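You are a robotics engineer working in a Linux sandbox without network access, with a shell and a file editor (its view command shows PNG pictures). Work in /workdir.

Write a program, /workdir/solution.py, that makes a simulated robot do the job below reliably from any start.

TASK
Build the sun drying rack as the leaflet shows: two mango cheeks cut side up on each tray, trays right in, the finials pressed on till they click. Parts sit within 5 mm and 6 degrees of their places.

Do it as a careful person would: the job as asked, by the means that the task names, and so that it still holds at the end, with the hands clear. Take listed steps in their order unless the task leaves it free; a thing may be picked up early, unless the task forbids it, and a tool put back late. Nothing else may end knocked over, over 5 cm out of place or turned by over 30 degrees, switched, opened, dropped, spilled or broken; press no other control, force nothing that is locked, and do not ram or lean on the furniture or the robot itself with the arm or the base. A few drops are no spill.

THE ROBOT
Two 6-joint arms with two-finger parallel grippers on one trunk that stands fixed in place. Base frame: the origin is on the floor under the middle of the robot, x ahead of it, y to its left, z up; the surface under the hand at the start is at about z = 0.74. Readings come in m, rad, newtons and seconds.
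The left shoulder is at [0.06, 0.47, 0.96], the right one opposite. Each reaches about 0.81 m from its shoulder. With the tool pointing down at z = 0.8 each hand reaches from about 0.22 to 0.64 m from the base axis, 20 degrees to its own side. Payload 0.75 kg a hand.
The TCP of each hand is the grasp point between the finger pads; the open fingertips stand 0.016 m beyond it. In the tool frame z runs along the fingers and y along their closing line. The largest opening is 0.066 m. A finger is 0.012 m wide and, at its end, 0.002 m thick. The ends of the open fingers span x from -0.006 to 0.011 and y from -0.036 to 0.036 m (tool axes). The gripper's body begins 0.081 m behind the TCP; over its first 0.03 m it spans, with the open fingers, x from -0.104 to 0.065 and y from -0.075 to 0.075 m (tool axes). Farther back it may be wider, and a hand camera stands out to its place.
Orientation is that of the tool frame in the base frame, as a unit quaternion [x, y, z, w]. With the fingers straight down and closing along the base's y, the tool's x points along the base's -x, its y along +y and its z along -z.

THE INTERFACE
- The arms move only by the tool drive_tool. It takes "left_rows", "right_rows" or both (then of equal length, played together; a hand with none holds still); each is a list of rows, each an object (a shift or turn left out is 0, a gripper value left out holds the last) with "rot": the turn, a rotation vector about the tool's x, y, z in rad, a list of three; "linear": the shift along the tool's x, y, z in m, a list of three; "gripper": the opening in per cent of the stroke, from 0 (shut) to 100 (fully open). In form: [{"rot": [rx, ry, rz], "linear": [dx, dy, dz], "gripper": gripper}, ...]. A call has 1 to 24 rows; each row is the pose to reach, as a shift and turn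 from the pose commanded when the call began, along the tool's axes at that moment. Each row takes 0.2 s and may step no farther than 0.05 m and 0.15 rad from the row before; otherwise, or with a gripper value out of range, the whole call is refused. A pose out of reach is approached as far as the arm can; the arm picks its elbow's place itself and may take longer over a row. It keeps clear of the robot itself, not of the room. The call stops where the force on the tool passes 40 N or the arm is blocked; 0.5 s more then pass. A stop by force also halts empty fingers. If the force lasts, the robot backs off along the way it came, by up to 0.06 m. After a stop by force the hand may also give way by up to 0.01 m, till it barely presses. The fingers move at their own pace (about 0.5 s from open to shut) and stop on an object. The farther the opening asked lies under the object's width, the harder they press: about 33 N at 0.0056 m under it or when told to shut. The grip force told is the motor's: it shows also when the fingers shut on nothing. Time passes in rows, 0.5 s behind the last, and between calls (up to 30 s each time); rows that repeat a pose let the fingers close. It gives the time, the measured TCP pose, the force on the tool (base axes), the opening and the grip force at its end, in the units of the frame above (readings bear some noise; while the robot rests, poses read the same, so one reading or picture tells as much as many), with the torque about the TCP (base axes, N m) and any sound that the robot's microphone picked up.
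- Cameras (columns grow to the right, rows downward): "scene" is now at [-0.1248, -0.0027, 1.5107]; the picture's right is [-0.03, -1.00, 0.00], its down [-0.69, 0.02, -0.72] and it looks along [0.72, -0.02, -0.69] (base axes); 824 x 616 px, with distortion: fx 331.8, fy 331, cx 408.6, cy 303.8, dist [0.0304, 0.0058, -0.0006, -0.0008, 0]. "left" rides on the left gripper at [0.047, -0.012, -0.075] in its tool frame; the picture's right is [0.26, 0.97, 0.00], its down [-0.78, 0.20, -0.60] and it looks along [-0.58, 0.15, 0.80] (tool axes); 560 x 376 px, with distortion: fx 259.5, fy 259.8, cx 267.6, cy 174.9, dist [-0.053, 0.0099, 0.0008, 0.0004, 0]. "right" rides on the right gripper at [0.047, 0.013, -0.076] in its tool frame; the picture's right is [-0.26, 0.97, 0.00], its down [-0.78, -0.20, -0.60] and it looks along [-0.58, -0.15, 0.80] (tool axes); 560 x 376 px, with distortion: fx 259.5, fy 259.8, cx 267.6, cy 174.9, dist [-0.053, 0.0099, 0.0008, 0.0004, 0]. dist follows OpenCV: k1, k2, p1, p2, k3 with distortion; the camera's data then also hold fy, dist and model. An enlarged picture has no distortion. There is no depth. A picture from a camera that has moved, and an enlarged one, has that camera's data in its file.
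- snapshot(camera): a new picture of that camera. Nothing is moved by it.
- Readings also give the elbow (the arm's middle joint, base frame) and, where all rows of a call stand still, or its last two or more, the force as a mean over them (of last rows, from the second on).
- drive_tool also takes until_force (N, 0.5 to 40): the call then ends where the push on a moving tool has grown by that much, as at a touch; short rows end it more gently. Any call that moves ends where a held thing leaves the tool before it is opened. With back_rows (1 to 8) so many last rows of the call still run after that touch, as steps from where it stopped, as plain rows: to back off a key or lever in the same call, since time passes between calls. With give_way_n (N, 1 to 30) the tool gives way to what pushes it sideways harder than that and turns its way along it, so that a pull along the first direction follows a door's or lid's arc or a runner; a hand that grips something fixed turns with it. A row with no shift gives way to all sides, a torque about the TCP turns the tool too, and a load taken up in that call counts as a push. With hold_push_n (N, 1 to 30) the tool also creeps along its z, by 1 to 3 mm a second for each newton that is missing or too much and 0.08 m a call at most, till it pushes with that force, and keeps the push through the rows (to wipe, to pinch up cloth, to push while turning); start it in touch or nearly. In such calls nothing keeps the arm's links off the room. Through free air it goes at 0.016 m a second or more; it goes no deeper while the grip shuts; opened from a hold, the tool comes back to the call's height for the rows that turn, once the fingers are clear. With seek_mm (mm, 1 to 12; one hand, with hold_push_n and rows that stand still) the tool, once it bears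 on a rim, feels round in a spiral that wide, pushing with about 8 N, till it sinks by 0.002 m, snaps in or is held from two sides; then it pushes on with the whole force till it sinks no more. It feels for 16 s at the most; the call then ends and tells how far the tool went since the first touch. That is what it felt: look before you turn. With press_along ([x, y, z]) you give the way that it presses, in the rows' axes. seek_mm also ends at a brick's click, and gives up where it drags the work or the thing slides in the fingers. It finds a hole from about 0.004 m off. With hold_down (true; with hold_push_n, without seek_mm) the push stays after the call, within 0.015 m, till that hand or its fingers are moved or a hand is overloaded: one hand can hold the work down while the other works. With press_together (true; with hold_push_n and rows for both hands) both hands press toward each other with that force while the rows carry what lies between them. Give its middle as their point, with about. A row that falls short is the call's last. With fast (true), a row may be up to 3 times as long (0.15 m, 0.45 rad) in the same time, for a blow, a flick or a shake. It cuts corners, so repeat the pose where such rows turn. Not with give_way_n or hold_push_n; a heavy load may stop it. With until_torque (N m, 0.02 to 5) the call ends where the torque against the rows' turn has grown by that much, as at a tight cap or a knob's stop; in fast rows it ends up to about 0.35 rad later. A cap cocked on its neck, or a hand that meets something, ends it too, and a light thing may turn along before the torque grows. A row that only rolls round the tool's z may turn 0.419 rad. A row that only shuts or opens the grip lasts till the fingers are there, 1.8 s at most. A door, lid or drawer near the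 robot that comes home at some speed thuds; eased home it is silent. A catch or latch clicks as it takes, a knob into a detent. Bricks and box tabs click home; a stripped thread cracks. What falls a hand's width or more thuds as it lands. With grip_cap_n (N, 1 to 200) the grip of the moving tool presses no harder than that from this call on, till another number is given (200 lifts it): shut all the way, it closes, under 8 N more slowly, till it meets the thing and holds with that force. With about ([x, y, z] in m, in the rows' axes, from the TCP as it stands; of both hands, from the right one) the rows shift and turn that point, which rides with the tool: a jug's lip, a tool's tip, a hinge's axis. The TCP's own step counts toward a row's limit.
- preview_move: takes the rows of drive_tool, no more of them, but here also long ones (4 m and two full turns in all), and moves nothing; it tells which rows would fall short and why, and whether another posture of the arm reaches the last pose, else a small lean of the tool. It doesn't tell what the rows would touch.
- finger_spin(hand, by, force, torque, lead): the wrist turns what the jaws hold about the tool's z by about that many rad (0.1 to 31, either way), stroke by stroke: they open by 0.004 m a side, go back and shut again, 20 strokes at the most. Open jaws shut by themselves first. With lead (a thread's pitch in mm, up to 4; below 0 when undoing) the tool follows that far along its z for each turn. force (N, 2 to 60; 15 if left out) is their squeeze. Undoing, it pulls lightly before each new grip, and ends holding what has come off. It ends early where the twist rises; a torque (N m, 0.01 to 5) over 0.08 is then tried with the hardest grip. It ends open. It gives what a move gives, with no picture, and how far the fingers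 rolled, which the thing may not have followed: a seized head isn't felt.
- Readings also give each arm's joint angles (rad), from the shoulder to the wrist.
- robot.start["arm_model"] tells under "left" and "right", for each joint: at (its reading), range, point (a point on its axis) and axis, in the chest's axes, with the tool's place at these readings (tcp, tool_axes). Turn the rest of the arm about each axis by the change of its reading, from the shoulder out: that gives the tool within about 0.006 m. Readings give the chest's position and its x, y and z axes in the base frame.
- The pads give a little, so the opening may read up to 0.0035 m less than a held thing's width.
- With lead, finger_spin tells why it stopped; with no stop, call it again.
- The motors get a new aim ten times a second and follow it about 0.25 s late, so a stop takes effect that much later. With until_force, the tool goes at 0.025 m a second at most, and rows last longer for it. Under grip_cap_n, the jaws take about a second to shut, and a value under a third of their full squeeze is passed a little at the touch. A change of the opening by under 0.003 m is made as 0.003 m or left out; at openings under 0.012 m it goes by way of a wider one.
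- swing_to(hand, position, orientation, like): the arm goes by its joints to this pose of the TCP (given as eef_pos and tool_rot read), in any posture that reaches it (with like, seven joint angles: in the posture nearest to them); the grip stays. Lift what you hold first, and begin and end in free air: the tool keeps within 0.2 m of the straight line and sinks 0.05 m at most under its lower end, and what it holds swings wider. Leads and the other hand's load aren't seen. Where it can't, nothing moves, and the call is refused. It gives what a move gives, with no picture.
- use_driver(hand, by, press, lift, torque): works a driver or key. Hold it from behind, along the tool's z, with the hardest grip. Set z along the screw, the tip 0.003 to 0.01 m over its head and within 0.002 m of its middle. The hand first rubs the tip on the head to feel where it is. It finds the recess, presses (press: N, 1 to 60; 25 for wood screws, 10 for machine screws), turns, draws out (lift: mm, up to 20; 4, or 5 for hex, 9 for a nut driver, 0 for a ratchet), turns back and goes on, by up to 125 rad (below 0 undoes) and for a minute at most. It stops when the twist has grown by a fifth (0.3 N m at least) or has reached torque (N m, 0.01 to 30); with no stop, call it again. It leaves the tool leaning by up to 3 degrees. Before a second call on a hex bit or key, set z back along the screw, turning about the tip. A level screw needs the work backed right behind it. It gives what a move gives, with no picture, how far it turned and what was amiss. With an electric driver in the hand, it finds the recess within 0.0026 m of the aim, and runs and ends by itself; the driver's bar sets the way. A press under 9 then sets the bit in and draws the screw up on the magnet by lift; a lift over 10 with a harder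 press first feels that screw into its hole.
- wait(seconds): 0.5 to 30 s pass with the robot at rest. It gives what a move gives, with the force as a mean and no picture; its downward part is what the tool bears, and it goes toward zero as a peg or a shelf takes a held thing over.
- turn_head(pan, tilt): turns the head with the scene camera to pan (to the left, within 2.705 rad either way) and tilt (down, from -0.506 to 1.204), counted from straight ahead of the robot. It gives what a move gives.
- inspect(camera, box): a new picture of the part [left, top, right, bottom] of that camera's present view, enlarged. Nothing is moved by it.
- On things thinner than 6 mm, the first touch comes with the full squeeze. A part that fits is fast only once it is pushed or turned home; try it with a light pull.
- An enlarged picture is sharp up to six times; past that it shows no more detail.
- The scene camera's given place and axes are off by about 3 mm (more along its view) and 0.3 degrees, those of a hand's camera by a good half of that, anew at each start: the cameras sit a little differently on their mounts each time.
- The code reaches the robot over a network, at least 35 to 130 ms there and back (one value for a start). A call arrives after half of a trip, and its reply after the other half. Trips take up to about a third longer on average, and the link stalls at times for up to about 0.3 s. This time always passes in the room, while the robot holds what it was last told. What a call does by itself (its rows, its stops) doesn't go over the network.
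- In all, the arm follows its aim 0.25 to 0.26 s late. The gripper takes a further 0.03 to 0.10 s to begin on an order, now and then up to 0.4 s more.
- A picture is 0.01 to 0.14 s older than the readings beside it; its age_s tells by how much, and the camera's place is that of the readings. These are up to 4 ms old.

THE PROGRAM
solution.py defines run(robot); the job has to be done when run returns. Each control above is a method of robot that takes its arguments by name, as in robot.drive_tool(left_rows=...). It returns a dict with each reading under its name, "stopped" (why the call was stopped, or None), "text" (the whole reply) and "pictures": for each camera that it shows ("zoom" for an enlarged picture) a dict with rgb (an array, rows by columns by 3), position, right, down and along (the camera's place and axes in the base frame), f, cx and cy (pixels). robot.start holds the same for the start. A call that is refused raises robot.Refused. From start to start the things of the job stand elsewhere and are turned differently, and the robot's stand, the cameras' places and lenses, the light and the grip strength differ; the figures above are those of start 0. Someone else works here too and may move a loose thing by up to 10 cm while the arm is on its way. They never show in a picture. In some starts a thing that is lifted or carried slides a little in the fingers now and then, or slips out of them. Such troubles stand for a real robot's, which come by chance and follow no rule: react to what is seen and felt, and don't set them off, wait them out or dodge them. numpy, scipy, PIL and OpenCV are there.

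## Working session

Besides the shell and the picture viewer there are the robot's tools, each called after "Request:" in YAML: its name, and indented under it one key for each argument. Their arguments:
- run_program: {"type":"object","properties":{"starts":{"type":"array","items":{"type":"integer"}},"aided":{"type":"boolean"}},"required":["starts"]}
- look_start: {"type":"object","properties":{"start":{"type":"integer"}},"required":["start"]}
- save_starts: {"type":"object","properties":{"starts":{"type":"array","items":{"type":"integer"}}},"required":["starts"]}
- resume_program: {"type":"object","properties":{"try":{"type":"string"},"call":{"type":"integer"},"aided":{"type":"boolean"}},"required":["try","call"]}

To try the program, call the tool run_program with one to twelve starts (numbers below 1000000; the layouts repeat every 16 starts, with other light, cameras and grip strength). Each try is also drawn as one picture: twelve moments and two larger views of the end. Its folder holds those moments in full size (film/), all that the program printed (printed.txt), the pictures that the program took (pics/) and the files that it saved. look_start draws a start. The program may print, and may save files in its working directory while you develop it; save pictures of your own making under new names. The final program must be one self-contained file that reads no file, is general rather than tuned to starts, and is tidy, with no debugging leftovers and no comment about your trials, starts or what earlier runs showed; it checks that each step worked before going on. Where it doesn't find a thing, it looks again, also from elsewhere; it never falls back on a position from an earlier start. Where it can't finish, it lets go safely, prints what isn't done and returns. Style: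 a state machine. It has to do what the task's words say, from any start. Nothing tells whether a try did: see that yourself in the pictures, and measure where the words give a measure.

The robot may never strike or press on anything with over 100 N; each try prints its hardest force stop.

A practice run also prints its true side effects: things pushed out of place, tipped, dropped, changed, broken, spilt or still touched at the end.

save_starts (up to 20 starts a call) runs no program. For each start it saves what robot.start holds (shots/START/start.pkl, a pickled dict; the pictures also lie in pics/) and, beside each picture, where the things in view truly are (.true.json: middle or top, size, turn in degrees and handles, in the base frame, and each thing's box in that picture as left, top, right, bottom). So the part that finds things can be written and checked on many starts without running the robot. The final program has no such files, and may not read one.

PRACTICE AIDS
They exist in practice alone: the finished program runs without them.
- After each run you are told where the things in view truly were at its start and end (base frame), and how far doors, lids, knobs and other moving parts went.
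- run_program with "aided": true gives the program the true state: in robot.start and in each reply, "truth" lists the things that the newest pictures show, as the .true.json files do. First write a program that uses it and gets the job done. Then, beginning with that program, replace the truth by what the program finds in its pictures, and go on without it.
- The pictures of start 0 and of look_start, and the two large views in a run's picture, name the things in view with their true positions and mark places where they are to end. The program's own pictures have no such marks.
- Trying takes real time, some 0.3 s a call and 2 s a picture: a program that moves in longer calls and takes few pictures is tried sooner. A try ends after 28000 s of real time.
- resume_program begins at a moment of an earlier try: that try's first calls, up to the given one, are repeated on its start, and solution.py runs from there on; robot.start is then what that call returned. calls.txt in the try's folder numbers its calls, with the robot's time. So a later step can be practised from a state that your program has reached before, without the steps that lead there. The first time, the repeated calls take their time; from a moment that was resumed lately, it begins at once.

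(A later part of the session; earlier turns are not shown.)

```bash
cd /workdir && cat src/e_world.py
```

```text
# ---------------------------------------------------------------- what stands where

# Spreads of a part's pose: found on the mat, after a fall, left alone, and a ladder's play in the base.
ON_MAT = np.array([0.01, 0.01, 0, 0, 0, 0.1])
FALLEN = np.array([0.01, 0.01, 0.003, 0.05, 0.05, 0.1])
AT_REST = np.array([0.003, 0.003, 0, 0, 0, 0.03])
LEANING = np.array([0.0002, 0.0002, 0, 0.008, 0, 0.002])
TABLE_Z = MAT_Z - 0.008
RING = np.array([rz(turn)[:, 0] for turn in rad(np.arange(0, 360, 45))])
# The first looks: target x, y and z, then the sight line's heading, elevation, length and roll.
SURVEY = {
    "left": ((0.42, 0.16, 0.75, -20, 55, 0.30, 0), (0.42, 0.10, 0.75, -45, 55, 0.30, 25),
             (0.43, 0.01, 0.75, -30, 50, 0.30, -35), (0.53, -0.12, 0.81, -55, 33, 0.36, 10),
             (0.55, 0.02, 0.76, -35, 38, 0.30, -10), (0.45, 0.08, 0.75, -70, 45, 0.26, 35),
             (0.50, 0.16, 0.75, 10, 45, 0.27, -30), (0.55, 0.27, 0.75, -10, 48, 0.32, 0),
             (0.45, 0.28, 0.75, 15, 55, 0.27, 40)),
    "right": ((0.42, -0.28, 0.75, 20, 55, 0.30, 0), (0.41, -0.20, 0.75, 45, 55, 0.30, -25),
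              (0.42, -0.08, 0.75, 30, 50, 0.30, 35), (0.46, 0.00, 0.75, 55, 45, 0.35, -10),
              (0.56, -0.06, 0.78, 20, 38, 0.33, 10), (0.56, -0.20, 0.85, 5, 35, 0.31, 20),
              (0.56, -0.21, 0.85, 45, 35, 0.31, -20), (0.57, -0.37, 0.75, 5, 48, 0.36, 0),
              (0.43, -0.37, 0.75, -10, 55, 0.29, -40)),
}
# Departures from a wished view, the mildest first: cost, heading, elevation, distance factor, roll, angle off the tool.
VIEW_CHANGES = sorted((abs(turn) / 20 + abs(rise) / 12 + abs(farther - 1) * 4 + abs(roll) / 40 + abs(off - 44) / 16,
                       turn, rise, farther, roll, off)
                      for turn in (0, 12, -12, 25, -25, 40, -40, 60, -60) for rise in (0, 8, -8, 18, -16)
                      for farther in (1, 0.85, 1.2, 1.5) for roll in (0, 25, -25) for off in (44, 34, 54, 24))


class World:
    """Both arms, the parts as last seen, and the looking and path finding that rest on them."""

    def __init__(self, robot):
        self.robot = robot
        self.left, self.right = Arm(robot, "left"), Arm(robot, "right")
        self.parts = []
        self.base = None

    def other(self, arm):
        return self.left if arm is self.right else self.right

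    def holder(self):
        return next((arm for arm in (self.left, self.right) if arm.held), None)

    def all(self, *kinds):
        return [part for part in self.parts if part.kind in kinds]

    def riders(self, part):
        """The cheeks that lie on a tray."""
        return [cheek for cheek in self.all("cheek") if part.kind == "tray"
                and np.all(np.abs(apply(inv(part.T), cheek.at) - [0.0165, 0, 0.008]) < [0.05, 0.055, 0.014])]

    def racked(self, *kinds):
        """The parts of these kinds that rest on the base or on one another above it."""
        return [part for part in self.all(*kinds) if part not in self.left.load and part not in self.right.load
                and np.all(np.abs(apply(inv(self.base.T), part.at)[:2]) < (0.08, 0.09))]

    def loose(self, *kinds):
        """The parts of these kinds that are not yet in the rack or on a tray."""
        stowed = self.racked(*kinds) + [rider for tray in self.all("tray") for rider in self.riders(tray)]
        return [part for part in self.all(*kinds) if part not in stowed]

    def borne(self, part):
        return self.racked(*KIT) if part is self.base else self.riders(part)

    # -- keeping clear

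    def gap(self, balls, ignore=()):
        """The least distance from the balls to the table, the room, the leaflet and the parts."""
        (x, y, z), r = balls[:, :3].T, balls[:, 3]
        gaps = [z - TABLE_Z, y + 0.60, np.maximum(x - 0.17, z - 0.90)]
        if self.base:
            behind = (self.base.at[0] + 0.086 + 0.25 * (z - TABLE_Z) - x) * 0.97
            gaps.append(np.maximum(behind, np.abs(y - self.base.at[1]) - 0.25))
        least = (np.min(gaps, 0) - r).min()
        for part in self.parts:
            if part not in ignore:
                least = min(least, part.shape.distance(apply(inv(part.T), balls[:, :3]), r, least))
        return least

    def room(self, arm, q, opening=None):
        """How much room the arm, and what it holds, has at these joint angles."""
        balls, other = arm.balls(q, opening), self.other(arm).balls()[len(FINGER_BALLS) * 2 - 30:]
        balls = np.concatenate([balls] + [placed(arm.tool(q) @ grip, part.shape.balls) for part, grip in arm.load.items()])
        return min(apart(balls, other) - 0.02, self.gap(balls, arm.load))

    def travel(self, arm, T, opening=None, speed=0.18, has_way=True):
        """Takes the tool to T, round whatever is in the way; the other arm gives way if need be."""
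        arm.bias = np.eye(4)
        if arm.joints_for(T) is None:
            raise Trouble(f"the {arm.hand} arm can't reach")
        opening, other = None if arm.held else opening, self.other(arm)
        widest = max(opening or 0, arm.opening)
        path = self.way(arm, T, widest, 0.014)
        if not path and has_way and not other.held:
            self.travel(other, self.rest_pose(other), has_way=False)
            path = self.way(arm, T, widest, 0.014)
        path = path or self.way(arm, T, widest, 0.004)
        if not path:
            raise Trouble(f"no clear way for the {arm.hand} arm")
        arm.follow(arm.paced(path, speed), opening)

    def way(self, arm, end, opening, margin):
        """Joint angles along the shortest route that keeps the margin; near its ends, what room they have will do."""
        start, legs = arm.tool(arm.goal), {}
        ends = [(T[:3, 3], self.room(arm, q, opening) - 0.001) for T, q in ((start, arm.goal), (end, arm.joints_for(end)))]

        def clear(q):
            at = arm.tool(q)[:3, 3]
            return self.room(arm, q, opening) > min(margin, *(room + 0.2 * norm(at - spot) for spot, room in ends))

        def leg(a, b):
            key = a.tobytes() + b.tobytes()
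            if key not in legs:
                qa, qb = arm.goal if a is start else arm.joints_for(a), arm.joints_for(b)
                path = []
                if qa is not None and qb is not None:
                    count = int(np.abs((qb - qa) * [6, 6, 4, 2, 2, 1]).max() / 0.12) + 2
                    path = arm.line(a, b, arm.grip) or [] if arm.held else list(np.linspace(qa, qb, count))
                legs[key] = path if all(clear(path[k]) for k in np.argsort(np.arange(1, len(path) + 1) * 0.382 % 1)) else []
            return legs[key]

        for a, *middle, b in self.routes(arm, start, end):
            stops = [start, a, *middle, b, end]
            if leg(start, a) and leg(b, end) and all(leg(*pair) for pair in zip(stops, stops[1:])):
                return sum((leg(*pair) for pair in zip(stops, stops[1:])), [])

    def routes(self, arm, start, end):
        """The points that ways from start to end may pass, the shorter ways first: above the two or drawn back."""
        home = -rz(rad(30) * -SIDE[arm.hand])[:, 0]
        offsets = [shift(*(up * EZ + back * way)) for up in (0, 0.025, 0.06, 0.12, 0.2) for back in (0, 0.02, 0.05, 0.11)
                   for way in ([-EX, home] if back else [-EX])]
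        found = [[a @ start, b @ end] for a in offsets for b in offsets]
        found += [[shift(z=up) @ start, self.rest_pose(arm), shift(z=up) @ end] for up in (0, 0.04, 0.1) if not arm.held]
        return sorted(found, key=lambda route: norm(np.diff([T[:3, 3] for T in (start, *route, end)], axis=0), axis=1).sum()
                      + 0.01 * norm(route[0] - start) + 0.01 * norm(route[-1] - end))

    @staticmethod
    def rest_pose(arm):
        side = SIDE[arm.hand]
        return pose(fingers(-25 * side, 15), (0.34, 0.36 * side, 1.02))

    def rest(self, arm):
        if not arm.held and arm.miss(self.rest_pose(arm)) > 0.03:
            self.travel(arm, self.rest_pose(arm))

    # -- looking

    def picture(self, arm, around=None):
        """A picture from the arm's camera, enlarged to the points around if they are given."""
        camera = arm.tool() @ arm.mount()
        if around is None:
            reply = self.robot.snapshot(camera=arm.hand)
        else:
            lens = View(arm.lens, camera, np.zeros(3))
            uv, size = lens.project(around), np.array([lens.width, lens.height])
            half = size * np.clip((np.ptp(uv, axis=0) / size).max() + 0.06, 0.25, 1) / 2
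            middle = np.clip((uv.min(0) + uv.max(0)) / 2, half, size - half)
            reply = self.robot.inspect(camera=arm.hand, box=np.r_[middle - half, middle + half].tolist())
        view = View(next(iter(reply["pictures"].values())), camera, arm.white)
        view.arm, view.q = arm, arm.q
        self.mask_hands(view, arm, arm.tool(), arm.opening)
        return view

    def mask_hands(self, view, arm, tool, opening):
        other = self.other(arm)
        view.cover_fingers(tool, opening)
        view.cover_fingers(other.tool(), other.opening, 0.0015)
        for *centre, r in other.balls()[2 * len(FINGER_BALLS):]:
            view.cover(centre + 0.8 * r * np.array([(x, y, z) for x in (-1, 1) for y in (-1, 1) for z in (-1, 1)]), 0)

    @staticmethod
    def aimed(arm, target, heading, elevation, distance, roll=0.0, off_axis=42.0):
        """The tool pose that shows the target between the fingers, seen along heading from elevation (degrees)."""
        sight = fingers(heading, 90 - elevation, roll)
        R = sight @ ry(rad(off_axis))
        return pose(R, target - distance * sight[:, 2] - R @ MOUNT[arm.hand][:3, 3])

    def viewpoint(self, arm, points, heading, elevation, distance):
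        """A clear tool pose, near the wished sight line, from which most of the points show."""
        target = (points.min(0) + points.max(0)) / 2
        lens = View(arm.lens, np.eye(4), np.zeros(3))
        lens.cover_fingers(inv(MOUNT[arm.hand]), STROKE)
        others = self.other(arm).balls()
        best, least = None, np.inf
        for cost, turn, rise, farther, roll, off_axis in VIEW_CHANGES:
            if cost >= least:
                break
            T = self.aimed(arm, target, heading + turn, elevation + rise, distance * farther, roll, off_axis)
            q = arm.joints_for(T)
            if q is None or q[2] < 0.55 or q[4] < 0.25:
                continue
            lens.T = T @ arm.mount()
            shown, eye = lens.sees(points, 12), lens.T[:3, 3]
            if cost + 12 * (1 - shown.mean()) >= least or self.room(arm, q, STROKE) < 0.016:
                continue
            way = points - eye
            along = np.clip((others[:, :3] - eye) @ way.T / (way * way).sum(1), 0, 0.97)
            shown &= (norm(eye + along[..., None] * way - others[:, None, :3], axis=2) > others[:, 3:]).all(0)
            for part in self.parts:
                back = inv(part.T)
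                shown &= ~part.shape.hides(apply(back, points - 0.05 * way), apply(back, eye))
            if cost + 12 * (1 - shown.mean()) < least:
                best, least = T, cost + 12 * (1 - shown.mean())
        if best is None:
            raise Trouble(f"the {arm.hand} hand finds no place to look from")
        return best

    def look_at(self, arm, points, heading, elevation, distance):
        """Brings the camera to the points; heading is counted from the rack's own front to back."""
        if arm.held:
            raise Trouble(f"the {arm.hand} hand is not free to look")
        heading += np.degrees(yaw_of(self.base.T))
        self.travel(arm, self.viewpoint(arm, points, heading, elevation, distance), STROKE)

    def locate(self, views, free=None):
        """Fits the views to the scene and the free parts to the views, and corrects the arms by that.

        Where the first of the free parts fits badly, a wider search is tried. Returns how much of its outline shows,
        and the share of that which was found."""
        free, bodies, results = free or {}, self.parts + views, []
        start, leaning = [body.T for body in bodies], {ladder: LEANING for ladder in self.racked("ladder")}
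        for slack, reaches, handicap in ((1, (5,), 0), (4, (18, 5), 0.06)):
            for body, T in zip(bodies, start):
                body.T = T
            for reach in reaches:
                shares = fit(views, self.parts, {**leaning, **{part: slack * s for part, s in free.items()}},
                             reach=reach, borne=self.borne)
            count, share = shares[next(iter(free))] if free else (0, 1)
            results.append((share - handicap, count, share, [body.T for body in bodies]))
            if share > 0.85 or count < 15:
                break
        _, count, share, poses = max(results, key=lambda result: result[0])
        log("   fits", [(r[1], round(r[2], 2)) for r in results]) if len(results) > 1 else None
        for body, T in zip(bodies, poses):
            body.T = T
        for view in views:
            arm = view.arm
            arm.learn(view)
            arm.calibrate()
            if view.q is arm.q:
                arm.bias = view.T @ inv(arm.camera_by(arm.errors, arm.q))
        return count, share

    def look_round(self):
        """Pictures of the whole mat from both hands."""
        views = []
        for arm in (self.left, self.right):
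            self.travel(arm, self.rest_pose(arm), STROKE)
        for arm in (self.left, self.right):
            for look in SURVEY[arm.hand]:
                with suppress(Trouble):
                    if self.base:
                        self.look_at(arm, np.array(look[:3]) + 0.04 * RING, *look[3:6])
                    else:
                        self.travel(arm, self.aimed(arm, np.array(look[:3]), *look[3:]))
                    views.append(self.picture(arm))
            self.rest(arm)
        return views

    def survey(self):
        """Looks over the mat with both hands, calibrates the arms and finds every part."""
        self.parts, self.base = [], None
        views = self.look_round()
        whites = {arm: np.median([view.white for view in views if view.arm is arm], 0) for arm in (self.left, self.right)}
        for view in views:
            view.white = view.arm.white = whites[view.arm]
        self.adjust_on_spots(views)
        self.find_furniture(views)
        self.find_loose(views, ON_MAT)
        for reach in (6, 4, 3):
            sway = np.concatenate([np.kron([view.arm is self.left, view.arm is self.right],
                                           view.arm.sway(view.q) * ERROR_SPREAD) for view in views])
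            shares = fit(views, self.parts, {part: ON_MAT for part in self.parts}, (0.0005, 0.002), reach,
                         shared=sway @ sway.T)
            self.recalibrate(views)
        self.parts = [part for part in self.parts if shares[part][1] > 0.3 or part.kind not in KIT]

    def recalibrate(self, views):
        for arm in (self.left, self.right):
            arm.sightings = []
        for view in views:
            view.arm.learn(view)
        for arm in (self.left, self.right):
            arm.calibrate()
        for view in views:
            view.T = view.arm.camera_by(view.arm.errors, view.q)

    def adjust_on_spots(self, views):
        """Solves for the arms' errors and the places of the finials and cheeks together, view by view."""
        arms, marks, seen = (self.left, self.right), [], []

        def misses(x):
            errors, places = dict(zip(arms, x[:24].reshape(2, 12))), x[24:].reshape(-1, 2)
            out = [x[:24] / np.tile(ERROR_SPREAD, 2) / 2]
            for view, which, uv in seen:
                points = np.c_[places[which], [marks[k][1][2] for k in which]]
                out.append((view.pixels(apply(inv(view.arm.camera_by(errors[view.arm], view.q)), points)) - uv).ravel())
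            return np.concatenate(out)

        for view in views:
            view.T = view.arm.camera_by(view.arm.errors, view.q)
            found = spots(view)
            if not found:
                continue
            which = self.match(found, marks, 0.05)
            for k, spot in enumerate(found):
                if which[k] is None:
                    which[k] = len(marks)
                    marks.append(spot)
            seen.append((view, which, view.project([place for _, place, _ in found])))
            x = np.concatenate([arm.errors for arm in arms] + [place[:2] for _, place, _ in marks])
            x = least_squares(misses, x, loss="cauchy", f_scale=2, x_scale=0.01, max_nfev=25).x
            for arm, errors in zip(arms, x[:24].reshape(2, 12)):
                arm.errors = errors
            for mark, place in zip(marks, x[24:].reshape(-1, 2)):
                mark[1][:2] = place
        for view in views:
            view.T = view.arm.camera_by(view.arm.errors, view.q)

    @staticmethod
    def match(found, marks, reach):
        """For each spot the index of its mark, or None, under the common shift that explains most of them."""
        if not marks:
            return [None] * len(found)
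        apart = np.array([[mark[1] - spot[1] + (mark[0] != spot[0]) for mark in marks] for spot in found])
        shifts = [np.zeros(3)] + [d for d in apart.reshape(-1, 3) if norm(d) < reach]
        best = min(shifts, key=lambda d: np.minimum(norm(apart - d, axis=2).min(1), 0.018).sum() + 0.25 * norm(d))
        return [int(d.argmin()) if d.min() < 0.018 else None for d in norm(apart - best, axis=2)]

    def find_furniture(self, views):
        """Finds what stays where it is: the base, the mat and the ladders' holders."""
        self.find_large(views, "ladder", 2, ON_MAT)
        self.find_large(views, "base", 1, ON_MAT)
        if not self.all("base"):
            raise Trouble("the base was not found")
        self.base = self.all("base")[0]
        self.parts.append(Part("mat", self.base.T))
        for ladder in self.all("ladder"):
            self.parts.append(Part("holder", shift(z=MAT_Z - ladder.at[2]) @ ladder.T))

    def missing(self):
        return [kind for kind, count in KIT.items() if len(self.all(kind)) < count]

    def find_loose(self, views, spread):
        """Looks in the views for the parts that are missing."""
        for kind in self.missing():
            if kind in PATTERNS:
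                self.find_large(views, kind, KIT[kind], spread)
        for view in views:
            for kind, place, yaw in spots(view) if self.missing() else ():
                sight = (place - view.T[:3, 3]) / norm(place - view.T[:3, 3])
                known = any(norm(np.cross(apply(part.T, part.shape.middle) - place, sight)) < 0.018 for part in self.all(kind))
                if kind in self.missing() and not known:
                    self.confirm(views, [Part(kind, planar(*place[:2], MAT_Z + up, yaw)) for up in self.floors(place)], spread)

    def floors(self, place):
        """The heights over the mat at which a small part may lie at this place."""
        return [0.004 for tray in self.all("tray") if norm(apply(tray.T, 0.0165 * EX) - place) < 0.07] or [0]

    def find_large(self, views, kind, count, spread):
        for T in search(views, kind, count + 2):
            if len(self.all(kind)) < count and all(norm(part.at[:2] - T[:2, 3]) > 0.03 for part in self.all(kind)):
                turns = (0, np.pi) if kind == "ladder" else (0,)
                self.confirm(views, [Part(kind, T @ planar(0, 0, 0, turn)) for turn in turns], spread)

    def confirm(self, views, guesses, spread):
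        """Fits each guess to the pictures and keeps the best one if its edges are really there."""
        scores = []
        for part in guesses:
            near = sorted(views, key=lambda view: -view.sees(apply(part.T, part.shape.points)).mean())[:6]
            for reach in (14, 6):
                count, share = fit(near, self.parts + [part], {part: spread}, (0.0002, 0.0005), reach, [part])[part]
            scores.append(share * (count > 25))
        log("  guess", part.kind, mm(part.T), count, np.round(scores, 2))
        if max(scores) > 0.4:
            self.parts.append(guesses[int(np.argmax(scores))])

    def look_again(self, near):
        """Looks for missing parts round a point, or over the whole mat if there is none."""
        if near is None:
            views = self.look_round()
        else:
            views = []
            for arm in (self.left, self.right):
                self.rest(self.other(arm))
                with suppress(Trouble):
                    views += self.views_from_home(arm, np.r_[near[:2], MAT_Z] + 0.09 * RING, (-20, 20))
        for view in views:
            self.locate([view])
        self.find_loose(views, FALLEN)

    def views_from_home(self, eye, points, turns=(0,)):
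        """Pictures of points on the mat, taken from the side of the arm's shoulder."""
        heading = np.degrees(np.arctan2(*(points.mean(0) - shoulder(eye.hand))[1::-1]))
        return self.views_of(eye, points, [(heading + turn, 50, 0.32) for turn in turns])

    def views_of(self, eye, points, sights):
        """Pictures of the points from each of the sights, or from where the camera is if there are none."""
        views = []
        for sight in sights or [None]:
            if sight:
                self.look_at(eye, points, *sight)
            views.append(self.picture(eye, points))
        return views
```

```bash
cd /workdir && cat src/f_skills.py
```

```text
# ---------------------------------------------------------------- handling parts

# The spread of a part's pose in the fingers (tool axes).
IN_HAND = np.array([0.003, 0.0015, 0.003, 0.03, 0.06, 0.03])
GRIP_FORCE = {"cheek": 4}
FULL_FORCE = 200


class Grasp:
    """A tool pose in a part's frame: point (mm) lies depth (mm) behind the fingertips, on a part width (mm) wide."""

    def __init__(self, point, R, depth, width, cost=0.0, slack=14):
        self.T = pose(R, np.array(point) / 1000) @ shift(-0.002, 0, depth / 1000 - 0.016)
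        self.width, self.cost = width / 1000, cost
        self.opening = min(STROKE, (width + slack) / 1000)


def make_grasps():
    leans = [(lean, spin) for lean in range(-60, 61, 5) for spin in (0, 180)]
    return {
        "pin": [Grasp((-46, 0, 175), fingers(yaw, lean), 7, 7.4, abs(lean - 40) / 40 + abs(yaw - 20) / 60)
                for yaw in range(0, 61, 10) for lean in range(30, 76, 5)],
        "rung": [Grasp((0, 0, 154), fingers(0, lean, spin), 11, 14, abs(lean) / 60) for lean, spin in leans],
        "tray": [Grasp((-57.5, 0, 11), fingers(0, lean, spin), 6 - abs(lean) / 30, 20, abs(lean - 20) / 100 + spin / 400)
                 for lean, spin in leans],
        "cheek": [Grasp((x, 0, 20), fingers(0, lean, spin), 8, width, abs(lean) / 40 + abs(x) / 10, 12)
                  for x, width in ((0, 42), (13, 41), (-13, 41), (22, 37), (-22, 37)) for lean, spin in leans
                  if not x or lean % 15 == 0],
        "roof": [Grasp((0, 0, 21), fingers(yaw, lean, spin), 7 - abs(lean) / 30, width, abs(lean) / 100, 12)
                 for lean, spin in leans for yaw, width in ((0, 48), (90, 13))],
        "finial": [Grasp((0, 0, 11), fingers(yaw, lean), 6 - lean / 30, 20, lean / 60)
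                   for yaw in range(0, 360, 15) for lean in (0, 15, 30, 40, 45, 50, 54, 57, 60, 63)],
    }


GRASPS = make_grasps()
Plan = namedtuple("Plan", "cost arm grasp here there")


def corners(part, T=None):
    low, high = part.shape.low.min(0), part.shape.high.max(0)
    return apply(part.T if T is None else T, [np.where([i & 1, i & 2, i & 4], high, low) for i in range(8)])


def strain(q):
    """A cost for postures that are nearly stretched or have a nearly straight wrist."""
    return max(0, 0.8 - q[2]) * 6 + max(0, 0.3 - q[4]) * 6


def footprint(image, shape, T, corner):
    """Draws what the shape at T covers from above into a map with that corner."""
    cells = (apply(T, shape.points)[:, :2] - corner) / MAP_STEP
    return cv2.fillConvexPoly(image, cv2.convexHull(np.round(cells[:, ::-1]).astype(np.int32)), 1)


class Hands(World):
    """Picking up, carrying, watching and putting down."""

    # -- choosing how

    def reach_cost(self, arm, part, T, grasp, margin=0.002):
        """What it costs to hold the part by the grasp at T and above it; infinite if that can't be done."""
        qs = []
        for up in (0, 0.025):
            qs.append(arm.joints_for(shift(z=up) @ T @ grasp.T))
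            if qs[-1] is None or np.any((qs[-1] < JOINT_LOW + 0.12) | (qs[-1] > JOINT_HIGH - 0.04)):
                return np.inf
        balls = arm.balls(qs[0], grasp.opening)
        body, moving = balls[2 * len(FINGER_BALLS):], (part, *self.riders(part))
        gap = min(self.gap(body, moving), part.shape.distance(apply(inv(T), body[:, :3]), body[:, 3], 1),
                  self.gap(balls, (*moving, *self.all("mat"))) + 0.003)
        return max(strain(q) for q in qs) + max(0, 0.010 - gap) * 100 if gap > margin else np.inf

    def options(self, part, T, grasps=None):
        """Every way to hold the part at T, the cheapest first."""
        plans = (Plan(grasp.cost + self.reach_cost(arm, part, T, grasp), arm, grasp, T, T)
                 for arm in (self.right, self.left) for grasp in grasps or GRASPS[part.kind])
        return sorted((plan for plan in plans if plan.cost < np.inf), key=lambda plan: plan.cost)

    def cheapest(self, part, plans, T):
        """The cheapest of the plans whose hold also serves with the part at T and on the way between, or None."""
        best, least = None, np.inf
        for cost, arm, grasp, here, _ in plans:
            for there in part.like_poses(T) if cost < least else ():
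                turn = abs(yaw_of(inv(here) @ there))
                total = cost + 0.1 * turn + self.reach_cost(arm, part, there, grasp) if turn < rad(170) else np.inf
                if (total < least and arm.line(*(shift(z=0.025) @ P @ grasp.T for P in (here, there)), inv(grasp.T))
                        and all(self.approach(arm, part, P, grasp) is not None for P in (here, there))):
                    best, least = Plan(total, arm, grasp, here, there), total
        return best

    def plan(self, part, goal, grasps=None):
        """How to take the part from where it is (there) to the goal (here) in one grip, or None."""
        return self.cheapest(part, self.options(part, goal, grasps), part.T)

    def free_places(self, part, turn_step, towards, keep_off=(), margin=0.012):
        """Clear poses on the mat for the part, those that lie on the way from it towards a point first."""
        taken = 1 - footprint(np.zeros(MAP_SIZE, np.uint8), SHAPES["mat"], self.base.T, MAP_CORNER)
        for other in (*self.parts, *keep_off):
            if other is not part and other.kind != "mat":
                footprint(taken, other.shape, other.T, MAP_CORNER)
        clear = cv2.distanceTransform(1 - taken, cv2.DIST_L2, 5) * MAP_STEP
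        found = []
        for yaw in yaw_of(self.base.T) + rad(np.arange(0, 360 / part.symmetry, turn_step)):
            outline = footprint(np.zeros((121, 121), np.uint8), part.shape, planar(0, 0, 0, yaw), -60 * MAP_STEP)
            cells = cv2.erode(clear, outline).reshape(26, 10, 52, 10).transpose(0, 2, 1, 3).reshape(26, 52, 100)
            for i, j in np.argwhere(cells.max(2) >= margin):
                at = MAP_CORNER + MAP_STEP * (np.array([i, j]) * 10 + divmod(cells[i, j].argmax(), 10))
                detour = norm(at - part.at[:2]) + 1.5 * norm(at - towards[:2])
                found.append((detour - 8 * min(cells[i, j].max(), 0.03), planar(*at, MAT_Z, yaw)))
        return [T for _, T in sorted(found, key=lambda item: item[0])]

    def stopover(self, part, goal, grasps=None, suits=lambda first, second: True):
        """Plans from where the part is to a free spot where it can change grips, and from the goal back to that spot."""
        starts, ends, found = self.options(part, part.T, grasps), self.options(part, goal, grasps), []
        for spot in self.free_places(part, 30, goal[:3, 3]):
            second = self.cheapest(part, ends, spot)
            first = second and self.cheapest(part, [plan for plan in starts if suits(plan, second)], spot)
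            if first:
                found.append((first.cost + second.cost + 0.05 * len(found), first, second))
                if len(found) > 10:
                    break
        if not found:
            raise Trouble(f"no way to bring the {part.kind} to its place")
        return min(found, key=lambda item: item[0])[1:]

    # -- taking and leaving

    def fetch(self, part, goal):
        """Lifts the part with a grip that serves at the goal, after setting it down once if it needs that."""
        plan = self.plan(part, goal)
        if not plan:
            self.move(part, self.stopover(part, goal)[0])
            plan = self.plan(part, goal)
        if not plan:
            raise Trouble(f"no grip on the {part.kind} serves")
        part.T = plan.there
        self.pick(plan.arm, part, plan.grasp)
        self.lift(plan.arm, 0.028)
        return plan.arm

    def move(self, part, plan):
        self.pick(plan.arm, part, plan.grasp)
        self.lift(plan.arm, 0.028)
        self.set_on_mat(plan.arm, plan.there)

    def move_aside(self, parts, keep_off):
        """Sets one of the parts down on a free place."""
        for allowance in (1, np.inf):
            for part in parts:
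                starts = self.options(part, part.T)
                for spot in self.free_places(part, 45, part.at, keep_off)[:150] if starts else ():
                    plan = self.cheapest(part, starts, spot)
                    if plan and plan.cost < starts[0].cost + allowance:
                        return self.move(part, plan)
        raise Trouble(f"a {parts[0].kind} can't be moved out of the way")

    def approach(self, arm, part, T, grasp):
        """The pose that the fingers come from to the part at T: back along the tool and above it. None if there is no room."""
        tool, ignore = T @ grasp.T, (part, *self.riders(part), *self.all("mat"))
        for up, back in ((0.016, 0.026), (0.03, 0.01), (0.006, 0.035), (0.035, 0), (0.024, 0)):
            near = shift(z=up) @ tool @ shift(z=-back)
            path = arm.line(near, tool)
            if path and min(self.gap(arm.balls(q, grasp.opening), ignore) for q in path) > -0.002:
                return near

    def pick(self, arm, part, grasp):
        """Closes the fingers on the part, after one more look from close by."""
        near = self.approach(arm, part, part.T, grasp)
        if near is None:
            raise Trouble(f"no room to reach the {part.kind}")
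        self.make_way(arm, part.T @ grasp.T)
        self.travel(arm, near, grasp.opening)
        log("pick", part.kind, arm.hand, "grasp", mm(grasp.T))
        self.recheck(part, self.picture(arm))
        T = part.T @ grasp.T
        arm.slide(between(T, arm.tool(arm.goal), 0.5), 0.05)
        arm.settle(between(T, arm.tool(arm.goal), 1), 0.002, tries=1)
        arm.slide(T, 0.03)
        arm.settle(T, 0.002, tries=2)
        log("  at grasp", mm(inv(T) @ arm.tool()))
        self.close_on(arm, part, grasp)

    def close_on(self, arm, part, grasp):
        """Shuts the fingers and notes how the part lies in them: they centre it and turn it along their pads."""
        riders = {rider: inv(part.T) @ rider.T for rider in self.riders(part)}
        arm.set_fingers(0, GRIP_FORCE.get(part.kind, FULL_FORCE))
        log("  closed", arm.opening, arm.reply[arm.hand + "_gripper_force"], mm(inv(part.T @ grasp.T) @ arm.tool()))
        if abs(arm.opening + 0.0015 - grasp.width) > 0.004:
            arm.set_fingers(grasp.opening)
            raise Trouble(f"the fingers missed the {part.kind}", part, *riders)
        grip = twist(untwist(inv(arm.tool()) @ part.T @ grasp.T) * [1, 0, 1, 0.5, 1, 0.5]) @ inv(grasp.T)
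        arm.load, arm.width = {part: grip, **{rider: grip @ T for rider, T in riders.items()}}, arm.opening
        arm.origin = part.T
        arm.carry_along()

    def make_way(self, arm, T):
        """Sends the other arm to rest if it is near the arm with its tool at T."""
        q = arm.joints_for(T)
        if q is not None and apart(arm.balls(q, STROKE), self.other(arm).balls()) < 0.07:
            self.rest(self.other(arm))

    @staticmethod
    def move_held(arm, T, speed=0.05, **options):
        """Moves the held part straight to T."""
        arm.slide(T @ inv(arm.grip), speed, **options)

    def lift(self, arm, height):
        self.move_held(arm, shift(z=height) @ arm.tool(arm.goal) @ arm.grip)

    def carry(self, arm, T):
        self.make_way(arm, T @ inv(arm.grip))
        self.travel(arm, T @ inv(arm.grip), speed=0.11)

    def lower(self, arm, T, onto=None):
        """Carries the held part over T, checks the grip and the part that it goes onto, and lowers it till it bears."""
        self.carry(arm, shift(z=0.02) @ T)
        view = self.picture(arm)
        self.measure(arm, [view], {})
        if onto:
            T = inv(onto.T) @ T
            self.recheck(onto, view)
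            T = onto.T @ T
        self.move_held(arm, shift(z=0.006) @ T, 0.04)
        arm.settle(shift(z=0.006) @ T @ inv(arm.grip), 0.0015, arm.grip)
        self.move_held(arm, shift(z=-0.0005) @ T, 0.025, free=False)
        log("  lowered", mm(inv(T) @ arm.held.T), arm.reply[arm.hand + "_wrist_force"])

    def put_down(self, arm, T, onto=None):
        part = arm.held
        self.lower(arm, T, onto)
        self.release(arm, planar(*part.at[:2], T[2, 3], yaw_of(part.T)))
        self.recheck(part, self.picture(arm))
        log("  put", mm(inv(T) @ part.T))

    def set_on_mat(self, arm, T):
        self.check_bare(self.other(arm), arm.held, T)
        self.put_down(arm, T)

    def recheck(self, part, view):
        """Touches up the place of a part that lies at rest, and makes sure that it is still there."""
        before, riders = part.T, self.riders(part)
        count, share = self.locate([view], {part: AT_REST, **{rider: AT_REST / 3 for rider in riders}})
        log("  recheck", self.robot.n, part.kind, count, round(share, 2), mm(inv(before) @ part.T))
        if share < 0.5 and count >= 12:
            raise Trouble(f"the {part.kind} is not where it was", part, *riders)

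    def check_bare(self, eye, part, T):
        """Makes sure that nothing has come to lie on the mat where the part is to stand at T."""
        cells = np.argwhere(footprint(np.zeros(MAP_SIZE, np.uint8), part.shape, T, MAP_CORNER))
        points = np.c_[MAP_CORNER + MAP_STEP * cells, np.full(len(cells), MAT_Z)]
        try:
            view = self.views_from_home(eye, corners(part, T))[0]
        except Trouble:
            return
        self.locate([view])
        for known in self.all("base", *KIT):
            view.cover(corners(known), 0.004)
        strange = points[view.sees(points) & (norm(view.colours_at(view.project(points))[:, 1:], axis=1) > 0.22)]
        log("  bare", self.robot.n, len(points), view.sees(points).sum(), len(strange))
        if len(strange) > 25:
            suspects = [other for other in self.loose(*KIT) if other is not part and norm(other.at - strange.mean(0)) < 0.17]
            raise Trouble("something has been moved", *suspects)

    def release(self, arm, T, slack=0.008):
        """Leaves the held part at T: opens the fingers a little and draws them off."""
        settling = T @ inv(arm.held.T)
        for part in arm.load:
            part.T = settling @ part.T
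        arm.load = {}
        arm.set_fingers(min(STROKE, arm.width + slack), FULL_FORCE)
        for up, back in ((0.016, 0.022), (0.026, 0.005), (0.006, 0.03)):
            away = shift(z=up) @ arm.tool() @ shift(z=-back)
            if arm.joints_for(away) is not None:
                break
        arm.slide(away, 0.05)

    # -- watching

    def measure(self, arm, views, free):
        """Fits what the arm holds to the views. With nothing else free, the grip is only touched up."""
        part, before = arm.held, arm.held.T
        arm.carry_along()
        count, share = self.locate(views, {part: adjoint(inv(arm.grip)) * IN_HAND * (1 if free else 0.2), **free})
        arm.note_load(arm.load)
        log("  measure", self.robot.n, count, round(share, 2), "moved", mm(inv(before) @ part.T), *(("base", mm(inv(self.all("mat")[0].T) @ self.base.T)) if free else ()))
        if share < 0.35 and count > 20:
            raise Trouble(f"the {part.kind} is not seen in the fingers")

    def watch(self, arm, points, sights=()):
        """Measures how the held part lies, with its own hand's camera and the other one's; from new sights, the rack too."""
        views = self.views_of(self.other(arm), points, sights) + [self.picture(arm)]
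        self.measure(arm, views, {part: AT_REST / 3 for part in (self.base, *self.riders(arm.held)) if sights})

    def align(self, arm, onto, place, points, within, about=np.eye(4)):
        """Brings the held part, or the frame about in it, to a place that is counted from the part onto."""
        for _ in range(5):
            self.move_held(arm, onto.T @ place)
            arm.settle(onto.T @ place @ inv(arm.grip), 0.7 * within, arm.grip @ about)
            self.watch(arm, points)
            log("  align", mm(inv(onto.T @ place) @ arm.held.T), [mm(inv(self.base.T) @ l.T) for l in self.racked("ladder")])
            if arm.miss(onto.T @ place @ inv(arm.grip), arm.grip @ about) < within:
                break
```

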